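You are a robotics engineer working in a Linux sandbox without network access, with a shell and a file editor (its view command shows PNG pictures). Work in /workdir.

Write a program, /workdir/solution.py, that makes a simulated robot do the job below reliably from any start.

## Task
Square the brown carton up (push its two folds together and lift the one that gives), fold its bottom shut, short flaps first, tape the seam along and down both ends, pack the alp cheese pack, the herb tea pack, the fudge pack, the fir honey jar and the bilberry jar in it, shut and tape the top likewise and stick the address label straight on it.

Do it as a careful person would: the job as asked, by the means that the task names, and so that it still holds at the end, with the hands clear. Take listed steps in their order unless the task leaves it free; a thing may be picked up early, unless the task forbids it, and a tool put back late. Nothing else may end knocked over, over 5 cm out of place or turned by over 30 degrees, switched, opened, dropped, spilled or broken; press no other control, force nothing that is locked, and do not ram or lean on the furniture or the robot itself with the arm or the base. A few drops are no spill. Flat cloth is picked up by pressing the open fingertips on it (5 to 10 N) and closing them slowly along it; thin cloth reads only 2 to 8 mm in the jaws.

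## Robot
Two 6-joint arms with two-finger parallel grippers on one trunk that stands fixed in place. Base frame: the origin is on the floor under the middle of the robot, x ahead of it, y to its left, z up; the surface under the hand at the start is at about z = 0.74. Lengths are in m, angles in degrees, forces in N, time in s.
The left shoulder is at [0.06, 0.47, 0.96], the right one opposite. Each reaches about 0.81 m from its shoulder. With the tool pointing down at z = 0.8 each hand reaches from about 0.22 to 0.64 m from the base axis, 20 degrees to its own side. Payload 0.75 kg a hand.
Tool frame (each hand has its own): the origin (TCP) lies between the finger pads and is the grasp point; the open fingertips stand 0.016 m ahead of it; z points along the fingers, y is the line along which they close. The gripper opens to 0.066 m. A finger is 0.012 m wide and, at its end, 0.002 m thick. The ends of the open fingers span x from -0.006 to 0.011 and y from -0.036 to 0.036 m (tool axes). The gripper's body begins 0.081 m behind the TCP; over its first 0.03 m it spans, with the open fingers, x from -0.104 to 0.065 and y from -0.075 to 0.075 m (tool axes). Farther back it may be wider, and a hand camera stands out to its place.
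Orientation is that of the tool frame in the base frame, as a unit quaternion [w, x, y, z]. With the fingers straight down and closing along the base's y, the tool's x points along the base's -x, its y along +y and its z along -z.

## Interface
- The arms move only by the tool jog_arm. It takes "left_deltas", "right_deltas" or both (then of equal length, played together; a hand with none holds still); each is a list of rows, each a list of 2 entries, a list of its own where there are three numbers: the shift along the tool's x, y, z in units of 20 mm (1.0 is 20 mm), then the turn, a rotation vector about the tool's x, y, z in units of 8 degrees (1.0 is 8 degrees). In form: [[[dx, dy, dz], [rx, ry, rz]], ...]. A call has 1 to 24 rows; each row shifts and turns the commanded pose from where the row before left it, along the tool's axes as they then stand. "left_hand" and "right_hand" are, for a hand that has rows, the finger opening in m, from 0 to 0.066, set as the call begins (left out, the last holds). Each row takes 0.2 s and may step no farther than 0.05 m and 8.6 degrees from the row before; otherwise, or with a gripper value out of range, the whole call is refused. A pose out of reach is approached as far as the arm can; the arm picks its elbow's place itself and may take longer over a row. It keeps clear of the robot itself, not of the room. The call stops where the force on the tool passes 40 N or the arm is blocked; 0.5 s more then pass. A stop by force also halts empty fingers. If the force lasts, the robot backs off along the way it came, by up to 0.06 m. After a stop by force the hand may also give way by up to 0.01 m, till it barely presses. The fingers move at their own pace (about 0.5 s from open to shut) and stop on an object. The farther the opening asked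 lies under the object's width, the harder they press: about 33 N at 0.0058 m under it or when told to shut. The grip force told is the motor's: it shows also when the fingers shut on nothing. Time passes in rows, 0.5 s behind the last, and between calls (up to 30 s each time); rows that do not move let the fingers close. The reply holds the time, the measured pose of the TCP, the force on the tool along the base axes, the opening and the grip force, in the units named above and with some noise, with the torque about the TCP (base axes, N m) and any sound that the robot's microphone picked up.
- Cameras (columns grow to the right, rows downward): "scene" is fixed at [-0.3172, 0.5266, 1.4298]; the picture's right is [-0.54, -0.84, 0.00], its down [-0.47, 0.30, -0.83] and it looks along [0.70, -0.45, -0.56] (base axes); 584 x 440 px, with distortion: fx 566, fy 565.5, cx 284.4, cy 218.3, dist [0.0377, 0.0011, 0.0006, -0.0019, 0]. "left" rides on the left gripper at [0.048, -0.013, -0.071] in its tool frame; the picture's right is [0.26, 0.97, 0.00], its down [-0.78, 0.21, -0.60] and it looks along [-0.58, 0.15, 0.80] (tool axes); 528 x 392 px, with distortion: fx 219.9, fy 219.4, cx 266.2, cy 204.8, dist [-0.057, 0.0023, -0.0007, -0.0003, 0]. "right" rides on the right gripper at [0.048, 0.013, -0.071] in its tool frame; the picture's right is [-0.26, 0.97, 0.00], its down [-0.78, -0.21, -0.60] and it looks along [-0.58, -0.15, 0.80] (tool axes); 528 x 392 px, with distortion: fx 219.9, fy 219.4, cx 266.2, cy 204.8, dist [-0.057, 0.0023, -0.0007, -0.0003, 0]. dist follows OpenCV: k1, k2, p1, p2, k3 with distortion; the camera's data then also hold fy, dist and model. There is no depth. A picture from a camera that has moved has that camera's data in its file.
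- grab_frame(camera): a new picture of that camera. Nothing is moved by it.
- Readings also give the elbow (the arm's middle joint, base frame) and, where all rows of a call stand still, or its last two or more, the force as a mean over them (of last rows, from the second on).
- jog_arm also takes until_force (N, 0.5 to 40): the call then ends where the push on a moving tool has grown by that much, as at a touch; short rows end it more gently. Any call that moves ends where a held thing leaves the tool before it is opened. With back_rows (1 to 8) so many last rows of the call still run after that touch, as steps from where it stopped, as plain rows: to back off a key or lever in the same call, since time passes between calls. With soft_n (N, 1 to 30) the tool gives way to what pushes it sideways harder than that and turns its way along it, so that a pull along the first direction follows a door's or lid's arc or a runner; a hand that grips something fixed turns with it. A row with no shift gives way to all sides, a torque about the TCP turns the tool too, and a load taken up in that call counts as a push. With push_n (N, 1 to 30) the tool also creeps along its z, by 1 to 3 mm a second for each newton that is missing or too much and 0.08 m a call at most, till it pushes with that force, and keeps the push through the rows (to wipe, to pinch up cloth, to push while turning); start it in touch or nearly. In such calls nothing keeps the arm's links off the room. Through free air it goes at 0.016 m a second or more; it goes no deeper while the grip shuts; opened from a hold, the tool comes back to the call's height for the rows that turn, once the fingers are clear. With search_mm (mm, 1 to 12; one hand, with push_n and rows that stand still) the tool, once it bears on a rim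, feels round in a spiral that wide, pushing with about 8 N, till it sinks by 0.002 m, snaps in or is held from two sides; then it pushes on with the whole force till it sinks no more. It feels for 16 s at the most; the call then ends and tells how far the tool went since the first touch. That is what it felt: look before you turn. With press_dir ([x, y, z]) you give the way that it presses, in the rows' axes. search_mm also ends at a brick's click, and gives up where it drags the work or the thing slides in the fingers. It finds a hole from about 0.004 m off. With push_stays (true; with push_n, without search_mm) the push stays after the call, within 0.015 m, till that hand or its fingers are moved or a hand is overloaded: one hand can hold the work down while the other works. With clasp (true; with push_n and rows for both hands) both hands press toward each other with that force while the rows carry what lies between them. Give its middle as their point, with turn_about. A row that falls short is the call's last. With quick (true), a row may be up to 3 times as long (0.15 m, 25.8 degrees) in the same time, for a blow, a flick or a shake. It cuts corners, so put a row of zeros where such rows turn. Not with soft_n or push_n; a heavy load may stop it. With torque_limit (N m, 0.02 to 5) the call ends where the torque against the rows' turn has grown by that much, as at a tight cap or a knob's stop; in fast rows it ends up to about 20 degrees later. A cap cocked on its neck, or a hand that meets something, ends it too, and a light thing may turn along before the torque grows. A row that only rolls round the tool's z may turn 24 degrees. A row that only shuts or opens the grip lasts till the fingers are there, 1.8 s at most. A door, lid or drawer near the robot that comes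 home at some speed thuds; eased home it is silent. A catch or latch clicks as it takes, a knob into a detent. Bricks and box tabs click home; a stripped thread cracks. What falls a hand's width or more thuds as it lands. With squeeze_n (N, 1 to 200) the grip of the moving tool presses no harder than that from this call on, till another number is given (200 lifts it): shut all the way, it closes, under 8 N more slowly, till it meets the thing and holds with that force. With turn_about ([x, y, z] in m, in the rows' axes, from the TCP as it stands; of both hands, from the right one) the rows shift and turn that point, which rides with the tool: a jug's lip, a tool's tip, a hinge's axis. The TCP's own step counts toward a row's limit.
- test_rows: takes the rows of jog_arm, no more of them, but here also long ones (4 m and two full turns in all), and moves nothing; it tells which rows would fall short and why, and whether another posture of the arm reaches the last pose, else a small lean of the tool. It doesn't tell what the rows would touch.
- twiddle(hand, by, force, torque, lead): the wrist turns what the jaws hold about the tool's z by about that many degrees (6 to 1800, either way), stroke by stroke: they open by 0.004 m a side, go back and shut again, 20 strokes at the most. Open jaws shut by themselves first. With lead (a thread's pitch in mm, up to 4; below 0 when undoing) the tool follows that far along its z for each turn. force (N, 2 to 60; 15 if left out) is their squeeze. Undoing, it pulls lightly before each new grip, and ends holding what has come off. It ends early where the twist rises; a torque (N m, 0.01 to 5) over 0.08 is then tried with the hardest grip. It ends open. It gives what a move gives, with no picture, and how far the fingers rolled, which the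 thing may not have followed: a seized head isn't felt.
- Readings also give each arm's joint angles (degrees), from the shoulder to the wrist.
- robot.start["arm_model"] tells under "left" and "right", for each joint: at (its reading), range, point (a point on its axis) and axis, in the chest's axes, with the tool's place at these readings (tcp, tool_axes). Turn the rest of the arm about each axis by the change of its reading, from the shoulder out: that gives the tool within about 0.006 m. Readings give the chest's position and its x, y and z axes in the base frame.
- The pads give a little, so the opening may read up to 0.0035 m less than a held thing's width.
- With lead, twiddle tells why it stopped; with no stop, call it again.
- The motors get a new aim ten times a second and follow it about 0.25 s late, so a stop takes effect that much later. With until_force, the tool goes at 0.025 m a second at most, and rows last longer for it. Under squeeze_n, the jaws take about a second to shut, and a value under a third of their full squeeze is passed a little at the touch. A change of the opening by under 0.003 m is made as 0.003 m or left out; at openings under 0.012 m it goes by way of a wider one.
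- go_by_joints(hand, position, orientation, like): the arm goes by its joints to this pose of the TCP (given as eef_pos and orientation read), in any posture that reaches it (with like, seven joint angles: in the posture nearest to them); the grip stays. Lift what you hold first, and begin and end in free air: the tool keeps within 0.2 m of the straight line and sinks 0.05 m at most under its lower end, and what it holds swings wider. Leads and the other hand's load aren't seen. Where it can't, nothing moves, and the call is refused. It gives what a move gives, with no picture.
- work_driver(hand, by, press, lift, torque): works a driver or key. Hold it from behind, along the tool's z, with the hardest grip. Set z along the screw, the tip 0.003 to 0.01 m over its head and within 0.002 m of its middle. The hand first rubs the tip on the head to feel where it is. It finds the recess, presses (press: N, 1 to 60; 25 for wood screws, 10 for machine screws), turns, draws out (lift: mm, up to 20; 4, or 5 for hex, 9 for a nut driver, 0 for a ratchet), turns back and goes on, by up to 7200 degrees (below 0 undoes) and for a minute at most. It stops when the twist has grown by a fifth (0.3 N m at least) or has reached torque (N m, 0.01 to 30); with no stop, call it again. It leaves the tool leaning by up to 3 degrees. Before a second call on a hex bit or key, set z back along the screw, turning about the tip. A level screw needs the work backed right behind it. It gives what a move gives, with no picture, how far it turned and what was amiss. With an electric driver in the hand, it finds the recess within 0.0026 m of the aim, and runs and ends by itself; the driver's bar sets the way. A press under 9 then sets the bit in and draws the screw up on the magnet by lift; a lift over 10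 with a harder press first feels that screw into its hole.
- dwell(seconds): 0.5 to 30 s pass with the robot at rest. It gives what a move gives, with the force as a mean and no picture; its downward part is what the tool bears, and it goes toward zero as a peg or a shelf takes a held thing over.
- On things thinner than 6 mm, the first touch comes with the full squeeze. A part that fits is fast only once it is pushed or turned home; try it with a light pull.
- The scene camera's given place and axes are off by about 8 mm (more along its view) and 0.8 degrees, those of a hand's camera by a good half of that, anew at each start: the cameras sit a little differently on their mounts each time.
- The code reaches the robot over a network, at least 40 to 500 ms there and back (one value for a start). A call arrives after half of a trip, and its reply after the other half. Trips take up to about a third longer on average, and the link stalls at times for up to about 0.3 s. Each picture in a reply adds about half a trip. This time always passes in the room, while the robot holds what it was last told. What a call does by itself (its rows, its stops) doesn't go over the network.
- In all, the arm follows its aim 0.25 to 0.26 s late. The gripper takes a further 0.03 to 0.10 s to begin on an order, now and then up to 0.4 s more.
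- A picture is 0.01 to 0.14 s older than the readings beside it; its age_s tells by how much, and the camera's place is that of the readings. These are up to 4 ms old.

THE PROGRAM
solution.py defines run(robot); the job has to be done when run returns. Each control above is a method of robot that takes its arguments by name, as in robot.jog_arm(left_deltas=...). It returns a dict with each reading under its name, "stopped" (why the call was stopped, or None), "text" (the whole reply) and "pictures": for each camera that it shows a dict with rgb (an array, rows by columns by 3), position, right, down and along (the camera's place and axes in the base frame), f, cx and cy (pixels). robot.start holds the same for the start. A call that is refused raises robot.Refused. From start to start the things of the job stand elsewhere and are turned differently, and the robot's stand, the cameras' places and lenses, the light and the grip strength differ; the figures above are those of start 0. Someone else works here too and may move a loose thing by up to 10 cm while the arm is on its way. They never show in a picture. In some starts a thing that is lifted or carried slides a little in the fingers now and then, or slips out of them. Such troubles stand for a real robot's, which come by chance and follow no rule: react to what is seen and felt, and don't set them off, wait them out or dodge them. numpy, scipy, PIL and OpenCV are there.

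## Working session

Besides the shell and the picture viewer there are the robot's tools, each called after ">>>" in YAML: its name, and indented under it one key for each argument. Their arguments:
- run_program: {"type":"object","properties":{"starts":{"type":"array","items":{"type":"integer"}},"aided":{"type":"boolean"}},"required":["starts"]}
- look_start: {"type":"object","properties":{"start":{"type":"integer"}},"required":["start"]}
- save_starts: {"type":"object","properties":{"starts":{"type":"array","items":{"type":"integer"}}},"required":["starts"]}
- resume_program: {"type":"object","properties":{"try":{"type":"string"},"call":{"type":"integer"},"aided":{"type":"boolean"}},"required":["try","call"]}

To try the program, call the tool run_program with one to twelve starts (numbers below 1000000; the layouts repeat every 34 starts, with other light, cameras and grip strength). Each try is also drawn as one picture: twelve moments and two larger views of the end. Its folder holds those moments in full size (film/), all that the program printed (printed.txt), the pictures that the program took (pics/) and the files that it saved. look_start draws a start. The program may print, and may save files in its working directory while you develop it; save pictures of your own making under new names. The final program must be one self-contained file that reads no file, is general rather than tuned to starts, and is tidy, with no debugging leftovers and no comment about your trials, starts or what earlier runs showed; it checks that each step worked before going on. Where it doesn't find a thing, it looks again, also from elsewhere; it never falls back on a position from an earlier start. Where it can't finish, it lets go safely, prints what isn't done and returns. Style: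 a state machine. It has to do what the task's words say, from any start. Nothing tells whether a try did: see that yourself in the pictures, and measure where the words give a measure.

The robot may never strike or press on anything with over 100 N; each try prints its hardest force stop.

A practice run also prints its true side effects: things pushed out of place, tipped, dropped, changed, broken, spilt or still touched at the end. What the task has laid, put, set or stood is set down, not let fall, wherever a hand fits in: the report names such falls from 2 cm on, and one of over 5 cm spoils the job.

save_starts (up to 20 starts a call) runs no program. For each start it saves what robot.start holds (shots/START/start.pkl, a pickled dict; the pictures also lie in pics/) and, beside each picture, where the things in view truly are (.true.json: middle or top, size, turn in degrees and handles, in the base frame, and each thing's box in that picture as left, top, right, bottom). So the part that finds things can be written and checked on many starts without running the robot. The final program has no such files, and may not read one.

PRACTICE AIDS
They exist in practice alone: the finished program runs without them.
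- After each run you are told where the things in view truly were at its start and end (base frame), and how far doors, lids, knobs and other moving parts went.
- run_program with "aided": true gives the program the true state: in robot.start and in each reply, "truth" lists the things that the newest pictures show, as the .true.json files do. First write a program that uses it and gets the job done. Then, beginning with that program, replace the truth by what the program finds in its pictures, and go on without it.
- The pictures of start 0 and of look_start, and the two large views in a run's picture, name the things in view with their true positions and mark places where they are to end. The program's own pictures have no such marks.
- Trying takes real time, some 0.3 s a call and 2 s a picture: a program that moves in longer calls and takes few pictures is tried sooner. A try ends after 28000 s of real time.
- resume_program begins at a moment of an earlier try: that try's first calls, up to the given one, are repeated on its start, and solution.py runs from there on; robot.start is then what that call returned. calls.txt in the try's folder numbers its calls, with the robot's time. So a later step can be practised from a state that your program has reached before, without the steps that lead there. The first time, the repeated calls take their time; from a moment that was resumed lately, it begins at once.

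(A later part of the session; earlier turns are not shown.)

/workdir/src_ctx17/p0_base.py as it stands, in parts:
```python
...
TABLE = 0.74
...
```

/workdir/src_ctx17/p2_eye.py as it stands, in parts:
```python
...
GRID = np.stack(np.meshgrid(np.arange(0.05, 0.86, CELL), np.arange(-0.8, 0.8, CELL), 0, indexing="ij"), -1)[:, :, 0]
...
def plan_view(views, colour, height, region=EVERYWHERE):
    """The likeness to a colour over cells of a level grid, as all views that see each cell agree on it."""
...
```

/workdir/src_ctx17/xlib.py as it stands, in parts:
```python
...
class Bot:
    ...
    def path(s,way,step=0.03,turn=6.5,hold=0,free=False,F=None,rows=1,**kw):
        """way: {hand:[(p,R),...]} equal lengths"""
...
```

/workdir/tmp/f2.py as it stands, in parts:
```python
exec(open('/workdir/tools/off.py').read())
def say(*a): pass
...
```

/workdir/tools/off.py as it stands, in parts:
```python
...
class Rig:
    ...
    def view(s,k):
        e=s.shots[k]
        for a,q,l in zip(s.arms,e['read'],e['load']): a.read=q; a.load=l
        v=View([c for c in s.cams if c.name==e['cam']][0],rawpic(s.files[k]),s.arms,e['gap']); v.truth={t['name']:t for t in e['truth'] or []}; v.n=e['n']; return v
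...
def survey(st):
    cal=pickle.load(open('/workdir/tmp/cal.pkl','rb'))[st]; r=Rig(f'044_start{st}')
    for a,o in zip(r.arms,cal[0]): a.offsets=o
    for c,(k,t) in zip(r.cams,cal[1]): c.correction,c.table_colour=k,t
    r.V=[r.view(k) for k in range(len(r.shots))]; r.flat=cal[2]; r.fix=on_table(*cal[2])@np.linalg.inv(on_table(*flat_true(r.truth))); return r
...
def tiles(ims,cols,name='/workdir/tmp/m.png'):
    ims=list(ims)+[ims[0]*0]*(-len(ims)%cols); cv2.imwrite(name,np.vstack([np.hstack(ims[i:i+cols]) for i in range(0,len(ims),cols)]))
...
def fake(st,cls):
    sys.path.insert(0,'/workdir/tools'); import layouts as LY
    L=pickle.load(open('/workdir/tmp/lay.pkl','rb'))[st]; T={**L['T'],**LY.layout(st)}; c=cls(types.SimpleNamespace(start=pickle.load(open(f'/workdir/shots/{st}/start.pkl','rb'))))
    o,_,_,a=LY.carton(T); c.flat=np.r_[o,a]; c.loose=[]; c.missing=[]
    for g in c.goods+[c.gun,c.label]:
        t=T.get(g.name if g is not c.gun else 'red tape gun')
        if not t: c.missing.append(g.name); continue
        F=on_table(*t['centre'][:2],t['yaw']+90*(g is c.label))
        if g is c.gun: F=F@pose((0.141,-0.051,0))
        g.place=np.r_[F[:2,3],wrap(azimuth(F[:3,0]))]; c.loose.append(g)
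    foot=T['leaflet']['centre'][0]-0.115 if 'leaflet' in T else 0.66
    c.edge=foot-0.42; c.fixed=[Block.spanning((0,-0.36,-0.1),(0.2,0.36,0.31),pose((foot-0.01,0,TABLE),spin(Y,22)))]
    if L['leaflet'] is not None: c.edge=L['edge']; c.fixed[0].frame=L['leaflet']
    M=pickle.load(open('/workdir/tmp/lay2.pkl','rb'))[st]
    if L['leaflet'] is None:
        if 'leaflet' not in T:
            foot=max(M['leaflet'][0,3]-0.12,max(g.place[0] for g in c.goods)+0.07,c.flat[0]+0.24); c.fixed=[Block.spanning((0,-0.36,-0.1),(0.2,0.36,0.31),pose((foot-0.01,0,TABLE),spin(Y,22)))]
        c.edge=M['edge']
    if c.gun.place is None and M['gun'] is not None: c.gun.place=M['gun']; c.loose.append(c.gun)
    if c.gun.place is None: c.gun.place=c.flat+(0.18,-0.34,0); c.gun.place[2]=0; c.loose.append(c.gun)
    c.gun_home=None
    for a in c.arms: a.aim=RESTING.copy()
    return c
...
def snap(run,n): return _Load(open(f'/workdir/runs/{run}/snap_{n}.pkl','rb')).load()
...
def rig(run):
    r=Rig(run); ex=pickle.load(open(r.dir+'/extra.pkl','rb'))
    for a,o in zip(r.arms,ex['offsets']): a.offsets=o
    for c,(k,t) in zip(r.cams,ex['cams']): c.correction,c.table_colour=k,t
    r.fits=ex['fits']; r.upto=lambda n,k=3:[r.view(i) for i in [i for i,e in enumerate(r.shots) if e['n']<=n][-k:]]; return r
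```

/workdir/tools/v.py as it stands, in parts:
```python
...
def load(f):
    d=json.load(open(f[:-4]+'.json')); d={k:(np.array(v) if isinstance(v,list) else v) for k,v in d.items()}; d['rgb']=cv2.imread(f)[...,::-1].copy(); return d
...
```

```bash
cd /workdir && cat src/p2_eye.py; sed -n 1,200p src/p3_things.py
```

```text
# ---------------------------------------------------------------- seeing

# Colours as ranges of log(R/G), log(B/G) and log(G), each measured from the colour of the table.
COLOURS = {
    "table": ((-0.1, -0.1, -1.5), (0.11, 0.1, 0.8)),
    "card": ((0.3, -2.5, -1.6), (1.25, 0.05, 1.2)),
    "yellow": ((0.12, -3, -1.2), (0.6, -0.3, 1.5)),
    "red": ((0.52, -0.16, -2), (3, 0.5, 1)),
    "orange": ((0.53, -3, -2), (3, -0.17, 1)),
    "green": ((-1, -1, -1.5), (0.1, -0.08, 1)),
    "white": ((0.1, 0, 0.08), (0.42, 0.45, 2)),
}


class Camera:
    def __init__(self, name, arm=None):
        self.name, self.arm = name, arm
        self.correction = np.zeros(6)       # how it sits off its given place: a shift and a rotation vector
        self.table_colour = np.zeros(3)


def nudge(error):
    return pose(error[:3], rotation(error[3:]))


class View:
    """An undistorted picture, where it was taken from, and which parts of it the arms hide."""

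    def __init__(self, camera, picture, arms, gaps):
        self.camera = camera
        self.focus = vec(picture["f"], picture.get("fy", picture["f"]))
        self.centre = vec(picture["cx"], picture["cy"])
        matrix = np.eye(3)
        matrix[[0, 1], [0, 1]], matrix[:2, 2] = self.focus, self.centre
        self.rgb = cv2.undistort(np.ascontiguousarray(picture["rgb"]), matrix, vec(*picture.get("dist", [0] * 5)))
        self.mount = pose(picture["position"], Rotation.from_matrix(
            np.column_stack([picture["right"], picture["down"], picture["along"]])).as_matrix())
        if camera.arm:
            self.read = camera.arm.read
            self.mount = np.linalg.inv(camera.arm.tool(self.read)) @ self.mount
        hidden = cv2.dilate((self.rgb.max(2) == 0).astype(np.uint8), np.ones((3, 3)))
        for arm, gap in zip(arms, gaps):
            self.blank_out(hidden, arm, gap)
        self.open = (hidden == 0).astype(np.float32)
        self.brightness = np.log(self.rgb.sum(2) + 30.0).astype(np.float32)
        self.roughness = cv2.morphologyEx(cv2.GaussianBlur(self.brightness, (0, 0), 0.8), cv2.MORPH_GRADIENT, np.ones((3, 3)))
        self.maps = {}

    def blank_out(self, hidden, arm, gap):
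        if arm is self.camera.arm:
            for side in (-1, 1):
                outline = [(a * width, side * (gap / 2 + y), z) for z, width, thick in FINGER_OUTLINE
                           for a in (-1, 1) for y in (-0.003, thick)]
                local = within(self.mount, outline)
                local[:, 2] = np.maximum(local[:, 2], 0.004)
                cv2.fillConvexPoly(hidden, cv2.convexHull(self.pixels(local).astype(np.int32)), 1)
            return
        centres, radii = arm.balls(arm.read + arm.offsets, gap, NO_LOAD)
        for point, radius in zip(within(self.frame(), centres[0]), radii + 0.012):
            if point[2] > 0.03:
                size = self.focus[0] * radius * np.linalg.norm(point) / point[2] ** 2
                cv2.circle(hidden, self.pixels(point).astype(int).tolist(), int(min(size, 300)), 1, -1)

    def frame(self, offsets=None, correction=None):
        camera = self.camera
        placed = self.mount @ nudge(camera.correction if correction is None else correction)
        if camera.arm:
            return camera.arm.tool(self.read + (camera.arm.offsets if offsets is None else offsets)) @ placed
        return placed

    def pixels(self, local):
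        return local[..., :2] / np.maximum(local[..., 2:], 1e-3) * self.focus + self.centre

    def rays(self, pixels):
        return np.column_stack([(pixels - self.centre) / self.focus, np.ones(len(pixels))])

    @staticmethod
    def sample(image, pixels):
        return map_coordinates(image, [pixels[..., 1], pixels[..., 0]], order=1)

    def tones(self):
        logs = np.log(cv2.GaussianBlur(self.rgb.astype(np.float32), (0, 0), 0.7) + 4)
        red, green, blue = np.moveaxis(logs, 2, 0)
        return np.dstack([red - green, blue - green, green]) - self.camera.table_colour.astype(np.float32)

    def likeness(self, colour):
        """How well each pixel fits a named colour, from 0 to 1."""
        if colour == "anything" and colour not in self.maps:
            self.maps[colour] = cv2.morphologyEx(1 - self.likeness("table"), cv2.MORPH_CLOSE, np.ones((5, 5)))
        if colour not in self.maps:
            low, high = np.array(COLOURS[colour], np.float32)
            tones = self.tones()
            inside = np.minimum(tones - low, high - tones) / np.array([0.12, 0.12, 0.3], np.float32)
            self.maps[colour] = np.clip(inside.min(2) + 0.5, 0, 1)
        return self.maps[colour]

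    def shows(self, local):
        """Whether points before the camera are in plain view."""
        return (self.sample(self.open, self.pixels(local)) > 0.9) & (local[..., 2] > 0.03)

    def seen(self, colour, points):
        """The likeness at points in the room, and whether each of them is in plain view."""
        local = within(self.frame(), points)
        return self.sample(self.likeness(colour), self.pixels(local)), self.shows(local)


FINGER_OUTLINE = [(0.019, 0.011, 0.005), (-0.04, 0.032, 0.028), (-0.058, 0.034, 0.03)]


def balance(camera, views):
    """Learns the colour of the table in a camera's pictures, against which all other colours are judged."""
    camera.table_colour = np.zeros(3)
    tones = np.concatenate([view.tones()[view.open > 0][::7] for view in views if view.camera is camera])
    camera.table_colour = np.median(tones[(tones[:, 0] + tones[:, 1] < -0.28) & (tones[:, 2] > 3.7)], 0)


# A shape is an array of parallelograms, each given by a corner and the two sides that leave it.

def placed(frame, shape):
    moved = shape @ frame[:3, :3].T
    moved[:, 0] += frame[:3, 3]
    return moved


def plate(low, high):
    """A level rectangle at the height of high."""
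    return np.array([[(low[0], low[1], high[2]), (high[0] - low[0], 0, 0), (0, high[1] - low[1], 0)]], float)


def cuboid(low, high):
    low, sides = vec(*low), np.diag(vec(*high) - low)
    return np.array([(low + far * sides[k], sides[k - 1], sides[k - 2]) for k in range(3) for far in (0, 1)])


def disc(x, y, z, radius):
    rim = np.array([(x, y, z) + radius * 1.013 * heading(a) for a in np.arange(17) * 22.5])
    return np.array([(rim[k], rim[k + 1] - rim[k], rim[k + 9] - rim[k]) for k in range(8)])


def cylinder(radius, low, high):
    rim = np.array([radius * 1.013 * heading(a) + low * Z for a in np.arange(17) * 22.5])
    return np.concatenate([disc(0, 0, high, radius), [(a, b - a, (high - low) * Z) for a, b in zip(rim, rim[1:])]])


def first_hit(shape, rays):
    """The depth at which each ray from the origin first meets a shape."""
    corner, a, b = shape[:, 0], shape[:, 1], shape[:, 2]
    normal = np.cross(a, b)
    scale = (normal * normal).sum(1, keepdims=True)
    depth = (corner * normal).sum(1) / (rays @ normal.T + 1e-15)
    hit = depth > 0
    for dual in np.cross(b, normal) / scale, np.cross(normal, a) / scale:
        hit &= np.abs(depth * (rays @ dual.T) - (corner * dual).sum(1) - 0.5) <= 0.5
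    return np.where(hit, depth, np.inf).min(1)


def rim_marks(shape, spacing):
    """Marks along the sides of all faces: the face, and the weights of its corner and sides for place and way."""
    faces, places, ways = [], [], []
    for face, sides in enumerate(np.linalg.norm(shape[:, 1:], axis=2)):
        for k, far in itertools.product((0, 1), (0, 1)):
            count = int(sides[k] / spacing) + 1
            weights = np.ones((count, 3))
            weights[:, 1 + k], weights[:, 2 - k] = (np.arange(count) + 0.5) / count, far
            faces += [face] * count
            places.append(weights)
            ways += [np.eye(3)[1 + k]] * count
    return np.array(faces), np.vstack(places), np.array(ways)


def edges_in_sight(view, frame, shape, marks, hiders=(), creases=False):
    """The marks on a shape's outline (and creases): their numbers, their places before the camera, their
    outward normals in the picture, and which of them are on the outline."""
    faces, places, ways = marks
    shape = placed(np.linalg.inv(frame), shape)
    local = np.einsum("nk,nkj->nj", places, shape[faces])
    pixels = view.pixels(local)
    way = view.pixels(local + 0.001 * unit(np.einsum("nk,nkj->nj", ways, shape[faces]))) - pixels
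    index = np.flatnonzero((local[:, 2] > 0.04)
                           & (np.linalg.norm(way, axis=1) > 0.0003 * view.focus[0] / np.abs(local[:, 2])))
    depth, pixels, normals = local[index, 2], pixels[index], unit(way[index])[:, ::-1] * (1, -1)
    ahead, behind = (np.isfinite(first_hit(shape, view.rays(pixels + k * normals))) for k in (0.7, -0.7))
    normals[ahead] *= -1
    outline = ahead != behind
    keep = outline & np.isinf(first_hit(shape, view.rays(pixels + 3.5 * normals)))
    if creases:
        keep |= ahead & behind & (first_hit(shape, view.rays(pixels)) > depth - 0.008)
    if len(hiders):
        nearer = [first_hit(placed(np.linalg.inv(frame), hiders), view.rays(pixels + k * normals)) for k in (-3, 3)]
        keep &= np.minimum(*nearer) > depth
    return index[keep], local[index[keep]], normals[keep], outline[keep]


def outline_score(views, colour, shape, shifts):
    """For each of several shifts of a shape, how well the colour lies inside its outline and not outside."""
    score = 0
    for view in views:
        frame = view.frame()
        _, local, normals, _ = edges_in_sight(view, frame, shape, rim_marks(shape, 0.025))
        points, outward = carry(frame, local) + shifts[:, None], normals @ frame[:3, :2].T
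        (inner, inner_clear), (outer, outer_clear) = (view.seen(colour, points + k * outward) for k in (-0.012, 0.012))
        score = score + ((1.3 * inner - outer - 0.3) * inner_clear * outer_clear).sum(1)
    return score


def face_score(view, shape, face):
    """How well a picture bears out a face of a shape: edges along its free sides speak for it, edges within it against."""
    frame, marks = view.frame(), rim_marks(shape, 0.006)
    marks = [part[(marks[0] == face) & (marks[1][:, 2] > 0.3)] for part in marks]
    _, local, normals, _ = edges_in_sight(view, frame, shape, marks, creases=True)
    lines = view.pixels(local)[:, None] + np.arange(-3, 4)[:, None] * normals[:, None]
    levels = view.sample(view.brightness, lines)[(view.sample(view.open, lines) > 0.9).all(1)]
    sides = np.abs(levels[:, 2:] - levels[:, :-2]).max(1, initial=0)
    shape = placed(np.linalg.inv(frame), shape)
    local = vec(*itertools.product([1], np.linspace(0.05, 0.95, 12), np.linspace(0.25, 0.9, 5))) @ shape[face]
    pixels = view.pixels(local)
    shown = view.shows(local) & (first_hit(shape, view.rays(pixels)) > local[:, 2] - 0.008)
    inside = view.sample(view.roughness, pixels[shown])
    return np.minimum(sides / 0.2, 1).sum() - 0.55 * len(sides) - 0.35 * np.minimum(inside / 0.2, 1).sum()


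def find_edges(view, frame, shape, marks, colour, reach, hiders, creases):
    """Pairs the marks in view with edges in a picture.

    Returns their numbers, their normals, how far out each one's edge lies, the trust in that, and which are outline.
    """
    index, local, normals, outline = edges_in_sight(view, frame, shape, marks, hiders, creases)
    keep = view.sample(view.open, view.pixels(local)) > 0.9
    index, depth, pixels, normals, outline = (a[keep] for a in (index, local[:, 2], view.pixels(local), normals, outline))
    if not len(index):
        return index, normals, np.zeros(0), np.zeros(0), outline
    span = int(np.clip(reach * view.focus[0] / np.median(depth), 3, 45))
    steps = np.arange(-span - 3, span + 4)
    lines = pixels[:, None] + steps[:, None] * normals[:, None]
    like, clear = view.sample(view.likeness(colour), lines), view.sample(view.open, lines) > 0.9
    rgb = np.stack([view.sample(view.rgb[..., k].astype(np.float32), lines) for k in range(3)], -1) + 10
    slope = np.linalg.norm(rgb[:, 2:] - rgb[:, :-2], axis=2) / np.linalg.norm(rgb[:, 1:-1], axis=2)
    inner, outer = (like[:, :-6] + like[:, 1:-5]) / 2, (like[:, 5:-1] + like[:, 6:]) / 2
    strength = np.minimum(slope[:, 2:-2] / 0.15, 1)
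    trust = np.maximum(outline[:, None] * (inner - outer) * np.sqrt(strength), creases * 0.6 * strength * inner * outer)
    trust *= clear[:, :-6] & clear[:, 6:] & (slope[:, 2:-2] >= np.maximum(slope[:, 1:-3], slope[:, 3:-1]))
    best = np.argmax(trust * (1 - 0.5 * (steps[3:-3] / span) ** 2) * (1 + slope[:, 2:-2]), 1)
    rows = np.arange(len(index))
    before, peak, after = (slope[rows, best + k] for k in (1, 2, 3))
    offsets = steps[best + 3] + np.clip(0.5 * (after - before) / (2 * peak - before - after + 1e-6), -0.5, 0.5)
    return index, normals, offsets, np.where(trust[rows, best] > 0.25, trust[rows, best], 0), outline


@dataclass
class Fit:
    values: np.ndarray
    spread: np.ndarray      # the standard deviation of each value
    support: float          # the share of the outline in view that lies on an edge
    marks: int              # how many marks of the outline are in view


SLACK = vec(0.002, 0.002, 0.002, 0.35, 0.35, 0.35)


def fit(views, model, colour, start, spread, reach=0.03, spacing=0.008, hiders=(), creases=False, place=None):
    """Finds the values for which the shape model(values) best matches the edges in some views.

    start and spread are what is known beforehand, and reach is how far off the shape may be at first.
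    place(view, values) gives the cameras' poses where those are sought too. Each view may also slip a little.
    """
    values, spread = vec(*start), vec(*spread)
    slips = np.zeros((len(views), 6))
    marks = faces, places, _ = rim_marks(model(values), spacing)
    for span in np.r_[np.geomspace(reach, 0.003, 3 + int(reach / 0.008)), 0.003]:
        trials = values + np.vstack([np.zeros(len(values)), np.diag(spread * 0.01)])
        shapes = np.array([model(trial) for trial in trials])
        stiffness, pull = np.eye(len(values)), (start - values) / spread
        found, outline_marks, updates = 0, 0, []
        for view, slip in zip(views, slips):
            frames = np.array([place(view, trial) for trial in trials] if place else [view.frame()]) @ nudge(slip)
            index, normals, offsets, trust, outline = find_edges(view, frames[0], shapes[0], marks, colour, span,
                                                                 hiders, creases and span < 0.012)
            points = np.einsum("nk,tnkj->tnj", places[index], shapes[:, faces[index]])
            local = (points - frames[:, None, :3, 3]) @ frames[:, :3, :3]
            local = np.concatenate([local, [within(nudge(step), local[0]) for step in np.diag(SLACK * 0.01)]])
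            pixels = view.pixels(local)
            slopes = ((pixels[1:] - pixels[0]) * normals).sum(2) / 0.01
            tolerance = np.maximum(0.4 * span * view.focus[0] / local[0, :, 2], 0.8)
            weights = trust / (1 + (offsets / tolerance) ** 2) ** 2 / (2 * tolerance ** 2)
            normal, right = (slopes * weights) @ slopes.T, (slopes * weights) @ offsets
            own = np.linalg.inv(normal[-6:, -6:] + np.eye(6))
            coupling, own_pull = normal[:-6, -6:], right[-6:] - slip / SLACK
            stiffness += normal[:-6, :-6] - coupling @ own @ coupling.T
            pull += right[:-6] - coupling @ own @ own_pull
            updates.append((own, coupling, own_pull))
            found += (outline & (trust > 0) & (np.abs(offsets) < 2)).sum()
            outline_marks += outline.sum()
        step = np.linalg.solve(stiffness, pull)
        values = values + step * spread
        slips += [own @ (own_pull - step @ coupling) * SLACK for own, coupling, own_pull in updates]
    return Fit(values, np.sqrt(np.diag(np.linalg.inv(stiffness))) * spread, found / (outline_marks + 10), outline_marks)


CELL = 0.005
GRID = np.stack(np.meshgrid(np.arange(0.05, 0.86, CELL), np.arange(-0.8, 0.8, CELL), 0, indexing="ij"), -1)[:, :, 0]
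EVERYWHERE = np.ones(GRID.shape[:2], bool)


def plan_view(views, colour, height, region=EVERYWHERE):
    """The likeness to a colour over cells of a level grid, as all views that see each cell agree on it."""
    points = GRID[region] + height * Z
    total, count = 0, 0
    for view in views:
        like, clear = view.seen(colour, points)
        weight = clear * unit(points - view.frame()[:3, 3])[:, 2] ** 4
        total, count = total + weight * like, count + weight
    plan = np.zeros(region.shape, np.float32)
    plan[region] = total / (count + 0.02)
    return plan


def spot(views, colour, outline, shape, yaws, border, region=EVERYWHERE):
    """Where a shape's footprint best covers a colour with none of it around: x, y, yaw and a score up to 1."""
    corners = shape[:, None, 0] + vec((0, 0), (1, 0), (1, 1), (0, 1)) @ shape[:, 1:]
    size = int((np.linalg.norm(corners[..., :2], axis=-1).max() + border) / CELL) + 1
    cells = cv2.dilate(np.uint8(region), np.ones((2 * size + 1,) * 2)) > 0
    tinted, solid = (plan_view(views, name, TABLE + shape[:, 0, 2].max(), cells) for name in (colour, outline))
    like = np.minimum(cv2.dilate(tinted, np.ones((5, 5))), solid)
    best = np.zeros(4)
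    for yaw in yaws:
        inside = np.zeros((2 * size + 1,) * 2, np.uint8)
        for face in (corners @ spin(Z, yaw).T)[..., 1::-1] / CELL + size:
            cv2.fillConvexPoly(inside, np.round(face).astype(np.int32), 1)
        around = cv2.dilate(inside, np.ones((3, 3)), iterations=int(border / CELL)) - inside
        kernel = (inside / inside.sum() - around / around.sum()).astype(np.float32)
        score = cv2.filter2D(like, -1, kernel, borderType=cv2.BORDER_CONSTANT) * region
        cell = np.unravel_index(score.argmax(), score.shape)
        if score[cell] > best[3]:
            best = vec(*GRID[cell][:2], yaw, score[cell])
    return best


def on_table(x, y, yaw):
    return pose((x, y, TABLE), spin(Z, yaw))


# ---------------------------------------------------------------- the things

HALF_LENGTH, HALF_WIDTH, FLAP, BOARD = 0.12175, 0.08675, 0.086, 0.0035
HINGES = vec(0.052, 0.056, 0.052, 0.056)        # from the middle of the walls: end, side, end, side
END, SIDE, TOP = HALF_LENGTH + BOARD / 2, HALF_WIDTH + BOARD / 2, HINGES[1] + BOARD     # the outside, once it is shut


def panels(starts, ends, upper, lower):
    """The outer faces of four walls, anticlockwise round z, then of their upper and their lower flaps."""
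    along = ends - starts
    outward = np.cross(unit(along), Z)
    faces = [(starts + BOARD / 2 * outward - HINGES[:, None] * Z, along, 2 * HINGES[:, None] * Z)]
    for up, angles in (Z, upper[:, None]), (-Z, lower[:, None]):
        normal = cos(angles) * outward + sin(angles) * up
        faces.append((starts + 0.003 * unit(along) + HINGES[:, None] * up + BOARD / 2 * normal,
                      along - 0.006 * unit(along), FLAP * (cos(angles) * up - sin(angles) * outward)))
    return np.concatenate([np.stack(face, 1) for face in faces])


@dataclass
class Carton:
    """The opened carton. Its frame lies in the middle of the walls, with x along the seam and z out of one end.

    The flaps at that end, folded in by the angles in upper, are those at +x, +y, -x and -y.
    """
    frame: np.ndarray
    shear: float = 90.0
    upper: np.ndarray = field(default_factory=lambda: np.zeros(4))
    lower: np.ndarray = field(default_factory=lambda: np.zeros(4))

    @property
    def corners(self):
        return vec((1,), (1,), (-1,), (-1,)) * HALF_LENGTH * X + vec((-1,), (1,), (1,), (-1,)) * HALF_WIDTH * heading(self.shear)

    @property
    def shape(self):
        return placed(self.frame, panels(self.corners, np.roll(self.corners, -1, 0), self.upper, self.lower))

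    @property
    def rims(self):
        """Points along the free edges of the upper flaps."""
        return np.concatenate(vec((1, 0, 1), (1, 0.5, 1), (1, 1, 1)) @ self.shape[4:8])

    @property
    def blocks(self):
        half = vec(HALF_LENGTH + HALF_WIDTH * abs(cos(self.shear)), HALF_WIDTH, HINGES[1]) + BOARD / 2
        return [Block(self.frame, half)] + self.panel_blocks[4:]

    @property
    def panel_blocks(self):
        return [Block(pose(corner + (a + b) / 2, axes_from(np.cross(a, b), b)),
                      vec(np.linalg.norm(a), np.linalg.norm(b), BOARD) / 2) for corner, a, b in self.shape]

    def outward(self, flap):
        return self.frame[:3, :3] @ heading(90 * flap)

    def normal(self, flap, angle):
        """Straight out of the outer face of one of the upper flaps, when that is folded by an angle."""
        return cos(angle) * self.outward(flap) + sin(angle) * self.frame[:3, 2]

    def on_flap(self, flap, angle, radius, along=0.0, off=0.0):
        """A point over a flap's middle plane: radius from its crease, along the crease (x or y) and off the plane."""
        hinge = heading(90 * flap) * (HALF_LENGTH, HALF_WIDTH, 0) + HINGES[flap] * Z + along * (X if flap % 2 else Y)
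        return carry(self.frame, hinge) + radius * self.normal(flap, angle + 90) + off * self.normal(flap, angle)

    def sought(self, views):
        """The carton shifted and turned to where its outline best shows in some views."""
        patch = vec(*itertools.product(*[np.arange(-2, 3) * 0.016] * 2, [0]))
        best, most = self, -np.inf
        for x, y, turn in itertools.product((-0.08, 0, 0.08), (-0.08, 0, 0.08), range(-40, 41, 8)):
            frame = pose(self.frame[:3, 3] + (x, y, 0), spin(Z, turn) @ self.frame[:3, :3])
            scores = outline_score(views, "card", replace(self, frame=frame).shape, patch)
            if scores.max() > most:
                best, most = replace(self, frame=shifted(frame, patch[scores.argmax()])), scores.max()
        return best

    def flap_angle(self, views, flap, angles):
        """Of some angles, the one at which an upper flap shows best. In doubt it stays where it is thought to be."""
        def score(angle):
            shape = replace(self, upper=np.where(np.arange(4) == flap, angle, self.upper)).shape
            return sum(face_score(view, shape, 4 + flap) for view in views) - 0.25 * min(abs(angle - self.upper[flap]), 16)

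        return max(angles, key=score)

    def found(self, views, hiders, shift, turn, shear, flaps):
        """The carton as it shows in some views, given how far each of its measures may be off, and the fit."""
        def model(values):
            rise = self.frame[2, 1] * HALF_WIDTH * (sin(self.shear + values[3]) - sin(self.shear))
            frame = pose(self.frame[:3, 3] + (*values[:2], rise), spin(Z, values[2]) @ self.frame[:3, :3])
            return Carton(frame, self.shear + values[3], self.upper + values[4:], self.lower)

        spread = np.maximum(np.r_[shift, shift, turn, shear, np.zeros(4) + flaps], 1e-4)
        result = fit(views, lambda values: model(values).shape, "card", np.zeros(8), spread,
                     max(2 * shift, 0.02), 0.008, hiders, creases=True)
        return model(result.values), result


# The carton's axes when it lies with its bottom toward the robot.
LYING = np.column_stack([-Y, Z, -X])
FOLD = 0.205                # from the middle of the flat carton to either fold
FLAT = placed(pose(axes=LYING), panels(
    vec((0.035, 0.0022, 0), (0.205, 0.0123, 0), (-0.035, 0.0118, 0), (-0.205, 0.0018, 0)),
    vec((0.205, 0.0082, 0), (-0.035, 0.0123, 0), (-0.205, 0.0058, 0), (0.035, 0.0018, 0)), np.zeros(4), np.zeros(4)))


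def lying(place, shear):
    return on_table(*place) @ pose((BOARD / 2 + HALF_WIDTH * sin(shear)) * Z, LYING)


def flat_of(carton):
    """Where the lying carton would be if it were folded flat."""
    middle = carry(carton.frame, (FOLD - 0.12 - HALF_WIDTH * cos(carton.shear)) * X)
    return vec(*middle[:2], azimuth(-carton.frame[:3, 2]))


def calibrate(views, cameras, guess):
    """Finds the flat carton, and with it the errors of the arms' readings and of the cameras' places."""
    def share(camera, values):
        first = 3 + 12 * cameras.index(camera)
        return values[first:first + 6], values[first + 6:first + 12]

    spread = [0.03, 0.03, 5]
    for camera in cameras:
        spread += [3] * 6 + [0.003] * 3 + [0.4] * 3 if camera.arm else [1e-3] * 6 + [0.006] * 3 + [0.6] * 3
    result = fit(views, lambda values: placed(on_table(*values[:3]), FLAT), "card",
                 np.r_[guess, np.zeros(12 * len(cameras))], spread, reach=0.06,
                 place=lambda view, values: view.frame(*share(view.camera, values)))
    for camera in cameras:
        offsets, camera.correction = share(camera, result.values)
        if camera.arm:
            camera.arm.offsets = offsets
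    return result



@dataclass(eq=False)
class Thing:
    """Something that stands on the table: how it looks, how big it is and where it was last seen."""
    name: str
    colour: str
    face: np.ndarray        # the level part of it that has this colour
    shape: np.ndarray
    low: np.ndarray         # two corners of a cuboid round it
    high: np.ndarray
    yaws: range
    outline: str = "anything"
    parts: tuple = ()       # smaller cuboids that fit it better
    squeeze: float = 15.0   # how hard it may be gripped
    place: np.ndarray = None

    @property
    def frame(self):
        return on_table(*self.place)

    @property
    def block(self):
        return Block.spanning(self.low, self.high, self.frame)

    @property
    def blocks(self):
        return [Block.spanning(low, high, self.frame) for low, high in self.parts] or [self.block]

    def moved(self, move):
        """The thing after a shift, and a turn about its middle."""
        swing = spin(Z, self.place[2]) - spin(Z, self.place[2] + move[2])
        return replace(self, place=self.place + move + swing @ (self.low + self.high) / 2)

    def find(self, views, region, hiders=(), least=0.55):
        """Looks for the thing over some cells of the grid and keeps its place. Tells whether it showed well enough."""
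        best = least
        for outline in dict.fromkeys((self.outline, self.colour)):
            cells = region
            for _ in range(3):
                *guess, score = spot(views, self.colour, outline, self.face, self.yaws, 0.015, cells)
                if score < 0.15:
                    break
                result = fit(views, lambda values: placed(on_table(*values), self.shape), self.outline, guess,
                             (0.015, 0.015, 15 if len(self.yaws) > 1 else 1e-3), 0.012, 0.005, hiders, creases=True)
                if result.support + score / 2 > best:
                    best, self.place = result.support + score / 2, result.values
                if best > 1.02:
                    return True
                cells = cells & ~near(vec(*guess), 0.04)
        return best > least


def pack(name, colour, length, width, height):
    low, high = vec(-length / 2, -width / 2, 0), vec(length / 2, width / 2, height)
    return Thing(name, colour, plate(low, high), cuboid(low, high), low, high, range(-90, 90, 10), squeeze=5.5)


def jar(name, colour):
    return Thing(name, colour, disc(0, 0, 0.049, 0.025), cylinder(0.0255, 0.004, 0.049),
                 vec(-0.026, -0.026, 0), vec(0.026, 0.026, 0.049), range(1))


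def goods():
    return [pack("alp cheese pack", "yellow", 0.085, 0.052, 0.042), pack("herb tea pack", "green", 0.09, 0.05, 0.045),
            pack("fudge pack", "red", 0.08, 0.048, 0.032), jar("fir honey jar", "yellow"), jar("bilberry jar", "white")]
```

```bash
cd /workdir && sed -n 200,252p src/p3_things.py; cat tmp/f2.py | head -30; cat > tmp/a2.py <<'E'
exec(open('/workdir/tools/off.py').read())
ims=[]
L=pickle.load(open('/workdir/tmp/lay.pkl','rb'))
for st in range(34):
    try: r=survey(st)
    except Exception as e: print(st,e); continue
    views=r.V
    white = (plan_view(views, "white", TABLE + 0.005) > 0.5) & (GRID[..., 0] > r.flat[0]+0.1) & (np.abs(GRID[..., 1]) < 0.45)
    op=cv2.morphologyEx(white.astype(np.uint8), cv2.MORPH_OPEN, np.ones((1, 17))) > 0
    cells=GRID[op]
    foot=cells[:,0].min() if len(cells) else 0.85
    out=[]
    for d in (0.04,0.07,0.1):
        c=cells[cells[:,0]<foot+d]
        out.append((c[:,1].min().round(3),c[:,1].max().round(3)) if len(c) else None)
    t=r.truth.get('leaflet')
    print(st,round(foot,3),*out, t and (t['centre'],t['yaw']))
    im=np.dstack([white*255,op*255,op*255]).astype(np.uint8)[80:,60:-60][::-1,::-1]
    ims.append(np.ascontiguousarray(im))
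    cv2.putText(ims[-1],str(st),(2,75),0,0.4,(0,255,0))
tiles(ims,6)
E
python3 tmp/a2.py
```

```text
            pack("fudge pack", "red", 0.08, 0.048, 0.032), jar("fir honey jar", "yellow"), jar("bilberry jar", "white")]


# The tape gun's frame has its origin on the side plate at the nose, z along the roller and x from the handle to the nose.
ROLL, ROLLER, ROLLER_RADIUS = vec(-0.112, 0.061, 0), vec(-0.006, 0.001, 0.029), 0.012
GUN = np.concatenate([
    cuboid((-0.294, 0.0235, 0.012), (-0.165, 0.0445, 0.046)),
    placed(pose(ROLL), cylinder(0.0545, 0.004, 0.054)), placed(pose(ROLL), disc(0, 0, 0.004, 0.0545)),
    placed(pose(ROLLER), cylinder(ROLLER_RADIUS, -0.026, 0.027)), disc(*ROLLER[:2], 0.002, ROLLER_RADIUS),
    [((-0.06, 0.075, 0.005), (0.043, -0.08, 0), (0, 0, 0.048)),                 # the tape on its way to the roller
     ((-0.186, 0.075, 0.002), (0.106, 0, 0), (0, -0.058, 0)),                   # the side plate
     ((-0.003, 0.01, 0.002), (-0.077, 0.065, 0), (-0.1, 0, 0)),
     ((-0.186, 0.017, 0.002), (0.18, -0.02, 0), (0, 0.013, 0))]])
GUN_PARTS = (((-0.296, 0.022, 0), (-0.165, 0.047, 0.047)), ((-0.167, 0.01, 0), (-0.057, 0.095, 0.058)),
             ((-0.146, 0.005, 0), (-0.078, 0.116, 0.058)), ((-0.08, -0.015, 0), (0.015, 0.045, 0.058)))


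def tape_gun():
    face = np.concatenate([plate((-0.294, 0.023), (-0.165, 0.045, 0.05)), disc(*ROLL[:2], 0.05, 0.048)])
    return Thing("tape gun", "red", face, GUN, vec(-0.296, -0.015, 0), vec(0.015, 0.117, 0.058), range(-60, 61, 4),
                 parts=GUN_PARTS)


# The label's frame has x along the label, from its free end toward the feeder's back.
FEEDER = 0.075
LABEL = plate((-0.057, -0.038), (0.057, 0.038, 0))


def address_label():
    face = placed(pose(FEEDER * Z), LABEL)
    return Thing("address label", "white", face, face, vec(-0.035, -0.062, 0), vec(0.087, 0.062, FEEDER),
                 range(-60, 61, 6), "white")


def near(point, radius):
    """The cells of the grid round a point."""
    return np.linalg.norm(GRID[..., :2] - point[:2], axis=-1) < radius


def table_edge(views):
    """How far ahead the table begins."""
    table = plan_view(views, "table", TABLE)[:, np.abs(GRID[0, :, 1]) < 0.55] > 0.5
    return np.percentile(GRID[np.argmax(table[:, table.any(0)], 0), 0, 0], 25)


def leaflet_block(views, beyond):
    """The room that the leaflet takes up at the back of the table, found from the white along its foot."""
    white = (plan_view(views, "white", TABLE + 0.005) > 0.5) & (GRID[..., 0] > beyond) & (np.abs(GRID[..., 1]) < 0.45)
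    cells = GRID[cv2.morphologyEx(white.astype(np.uint8), cv2.MORPH_OPEN, np.ones((1, 17))) > 0]
    foot = cells[:, 0].min() if len(cells) else GRID[-1, 0, 0]
    return Block.spanning((0, -0.36, -0.1), (0.2, 0.36, 0.31), pose((foot - 0.01, 0, TABLE), spin(Y, 22)))
exec(open('/workdir/tools/off.py').read())
def say(*a): pass
def bench(run,upto=37,verbose=True):
    r=rig(run); ks=[k for k,e in enumerate(r.shots) if upto-37<e['n']<=upto]; views=[r.view(k) for k in ks]
    T={}
    for k in ks:
        for t in r.shots[k]['truth'] or []: T.setdefault(t['name'],t)
    st=int(run.split('start')[1])%34
    c=Job(types.SimpleNamespace(start=pickle.load(open(f'/workdir/shots/{st}/start.pkl','rb'))))
    *guess,score=spot(views,'card','card',FLAT,range(-50,51,5),0.03)
    c.flat=fit(views,lambda v:placed(on_table(*v),FLAT),'card',guess,(0.02,0.02,5),0.025).values
    c.edge=table_edge(views); return c,views,T
if __name__=='__main__':
  for run in sys.argv[1:]:
    c,views,T=bench(run); leaflet=leaflet_block(views,c.flat[0]+0.1); print(run,'edge',c.edge)
    _fit=fit
    def fit2(*a,**k):
        res=_fit(*a,**k); print('    fit',a[2],vec(*a[3]),res.values,round(res.support,2),res.marks); return res
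    _spot=spot
    def spot2(*a,**k):
        res=_spot(*a,**k); print('    spot',a[1],a[2],res); return res
    fit,spot=fit2,spot2
    for thing in c.goods[::-1]:
        free = (GRID[..., 0] > c.edge) & (leaflet.distance(GRID + TABLE * Z) > 0.01)
        for block in c.blocks()[len(c.fixed):]: free &= block.distance(GRID + (TABLE + 0.005) * Z) > 0.012
        side = np.sign(GRID[..., 1] - c.flat[1]) == 1
        print(thing.name,T[thing.name]['centre']); ok=thing.find(views,free&side); print('  ->',ok,thing.place)
        if ok: c.loose.append(thing)
    fit,spot=_fit,_spot
0 0.65 (np.float64(-0.255), np.float64(0.165)) (np.float64(-0.26), np.float64(0.165)) (np.float64(-0.265), np.float64(0.165)) None
1 1
2 2
3 3
4 0.6 (np.float64(-0.125), np.float64(0.3)) (np.float64(-0.13), np.float64(0.305)) (np.float64(-0.13), np.float64(0.305)) ([0.702, 0.076, 0.873], -95.0)
5 5
6 6
7 7
8 0.67 (np.float64(-0.335), np.float64(0.09)) (np.float64(-0.335), np.float64(0.09)) (np.float64(-0.335), np.float64(0.09)) ([0.77, -0.124, 0.873], -91.0)
9 9
10 10
11 11
12 12
13 0.61 (np.float64(-0.215), np.float64(0.065)) (np.float64(-0.215), np.float64(0.185)) (np.float64(-0.215), np.float64(0.205)) ([0.734, -0.009, 0.873], -101.0)
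14 14
15 15
16 16
17 17
18 18
19 0.76 (np.float64(-0.165), np.float64(0.255)) (np.float64(-0.165), np.float64(0.255)) (np.float64(-0.22), np.float64(0.255)) None
20 0.64 (np.float64(-0.13), np.float64(0.3)) (np.float64(-0.13), np.float64(0.3)) (np.float64(-0.13), np.float64(0.3)) None
21 0.675 (np.float64(-0.3), np.float64(0.05)) (np.float64(-0.305), np.float64(0.125)) (np.float64(-0.31), np.float64(0.125)) ([0.779, -0.1, 0.873], -99.0)
22 22
23 23
24 24
25 25
26 0.655 (np.float64(-0.26), np.float64(0.12)) (np.float64(-0.3), np.float64(0.12)) (np.float64(-0.3), np.float64(0.12)) None
27 27
28 28
29 29
30 30
31 31
32 32
33 33
```

```bash
cd /workdir && cat > tmp/a2.py <<'E'
exec(open('/workdir/tools/off.py').read())
ims=[]
runs=sorted(os.path.basename(d) for d in glob.glob('/workdir/runs/07[789]_start*'))
store={}
for run in runs:
    r=rig(run); ks=[k for k,e in enumerate(r.shots) if e['n']<=37]; views=[r.view(k) for k in ks]
    n=sorted(int(os.path.basename(f)[5:-4]) for f in glob.glob(f'/workdir/runs/{run}/snap_*.pkl'))[1]
    j=snap(run,n)
    plan=plan_view(views, "white", TABLE + 0.005)
    store[run]=(plan,j.flat,j.edge,plan_view(views,'table',TABLE),r.truth.get('leaflet'))
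    white = (plan > 0.5) & (GRID[..., 0] > j.flat[0]+0.1) & (np.abs(GRID[..., 1]) < 0.45)
    op=cv2.morphologyEx(white.astype(np.uint8), cv2.MORPH_OPEN, np.ones((1, 17))) > 0
    cells=GRID[op]
    foot=cells[:,0].min() if len(cells) else 0.85
    t=r.truth.get('leaflet')
    print(run,round(foot,3),round(j.edge,3),round(foot-j.edge,3), t and (t['centre'],t['yaw']))
    im=np.dstack([plan*255,op*255,op*255]).astype(np.uint8)[80:,60:-60][::-1,::-1]
    ims.append(np.ascontiguousarray(im))
    cv2.putText(ims[-1],run[-2:],(2,75),0,0.4,(0,255,0))
tiles(ims,6)
pickle.dump(store,open('/workdir/tmp/leaf.pkl','wb'))
E
python3 tmp/a2.py
```

```text
077_start10 0.77 0.28 0.49 ([0.862, -0.1, 0.873], -90.0)
077_start11 0.655 0.23 0.425 ([0.754, 0.052, 0.873], -82.0)
077_start12 0.575 0.205 0.37 ([0.698, 0.051, 0.873], -74.0)
077_start15 0.715 0.22 0.495 ([0.812, 0.0, 0.873], -90.0)
077_start17 0.72 0.275 0.445 ([0.814, 0.045, 0.873], -89.0)
077_start18 0.645 0.225 0.42 ([0.739, 0.056, 0.873], -92.0)
077_start19 0.76 0.33 0.43 None
077_start21 0.67 0.23 0.44 ([0.779, -0.1, 0.873], -99.0)
077_start22 0.655 0.225 0.43 ([0.763, 0.07, 0.873], -82.0)
077_start23 0.71 0.215 0.495 ([0.812, 0.0, 0.873], -90.0)
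077_start24 0.67 0.22 0.45 ([0.774, 0.024, 0.873], -94.0)
077_start4 0.6 0.205 0.395 ([0.702, 0.076, 0.873], -95.0)
078_start2 0.7 0.275 0.425 None
078_start25 0.72 0.225 0.495 ([0.812, 0.05, 0.873], -90.0)
078_start26 0.655 0.225 0.43 ([0.762, -0.078, 0.873], -83.0)
078_start28 0.655 0.205 0.45 ([0.747, 0.166, 0.873], -90.0)
078_start29 0.765 0.27 0.495 ([0.862, -0.1, 0.873], -90.0)
078_start30 0.665 0.2 0.465 ([0.762, -0.05, 0.873], -90.0)
078_start31 0.7 0.28 0.42 ([0.79, -0.129, 0.873], -87.0)
078_start32 0.76 0.27 0.49 None
078_start33 0.635 0.2 0.435 None
078_start5 0.67 0.21 0.46 ([0.762, 0.05, 0.873], -90.0)
078_start8 0.67 0.2 0.47 ([0.77, -0.124, 0.873], -91.0)
078_start9 0.72 0.225 0.495 ([0.812, -0.1, 0.873], -90.0)
079_start34 0.65 0.22 0.43 ([0.756, -0.04, 0.873], -84.0)
079_start35 0.715 0.22 0.495 ([0.812, 0.0, 0.873], -90.0)
079_start36 0.695 0.275 0.42 ([0.803, -0.026, 0.873], -85.0)
079_start37 0.77 0.275 0.495 ([0.862, -0.1, 0.873], -90.0)
079_start40 0.74 0.27 0.47 ([0.832, 0.033, 0.873], -90.0)
079_start41 0.665 0.205 0.46 ([0.758, 0.077, 0.873], -90.0)
079_start48 0.715 0.215 0.5 ([0.812, 0.1, 0.873], -90.0)
079_start52 0.64 0.225 0.415 ([0.739, 0.056, 0.873], -92.0)
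079_start53 0.76 0.33 0.43 None
079_start58 0.67 0.22 0.45 ([0.774, 0.024, 0.873], -94.0)
079_start66 0.76 0.27 0.49 None
079_start67 0.635 0.2 0.435 ([0.747, 0.096, 0.873], -97.0)
```

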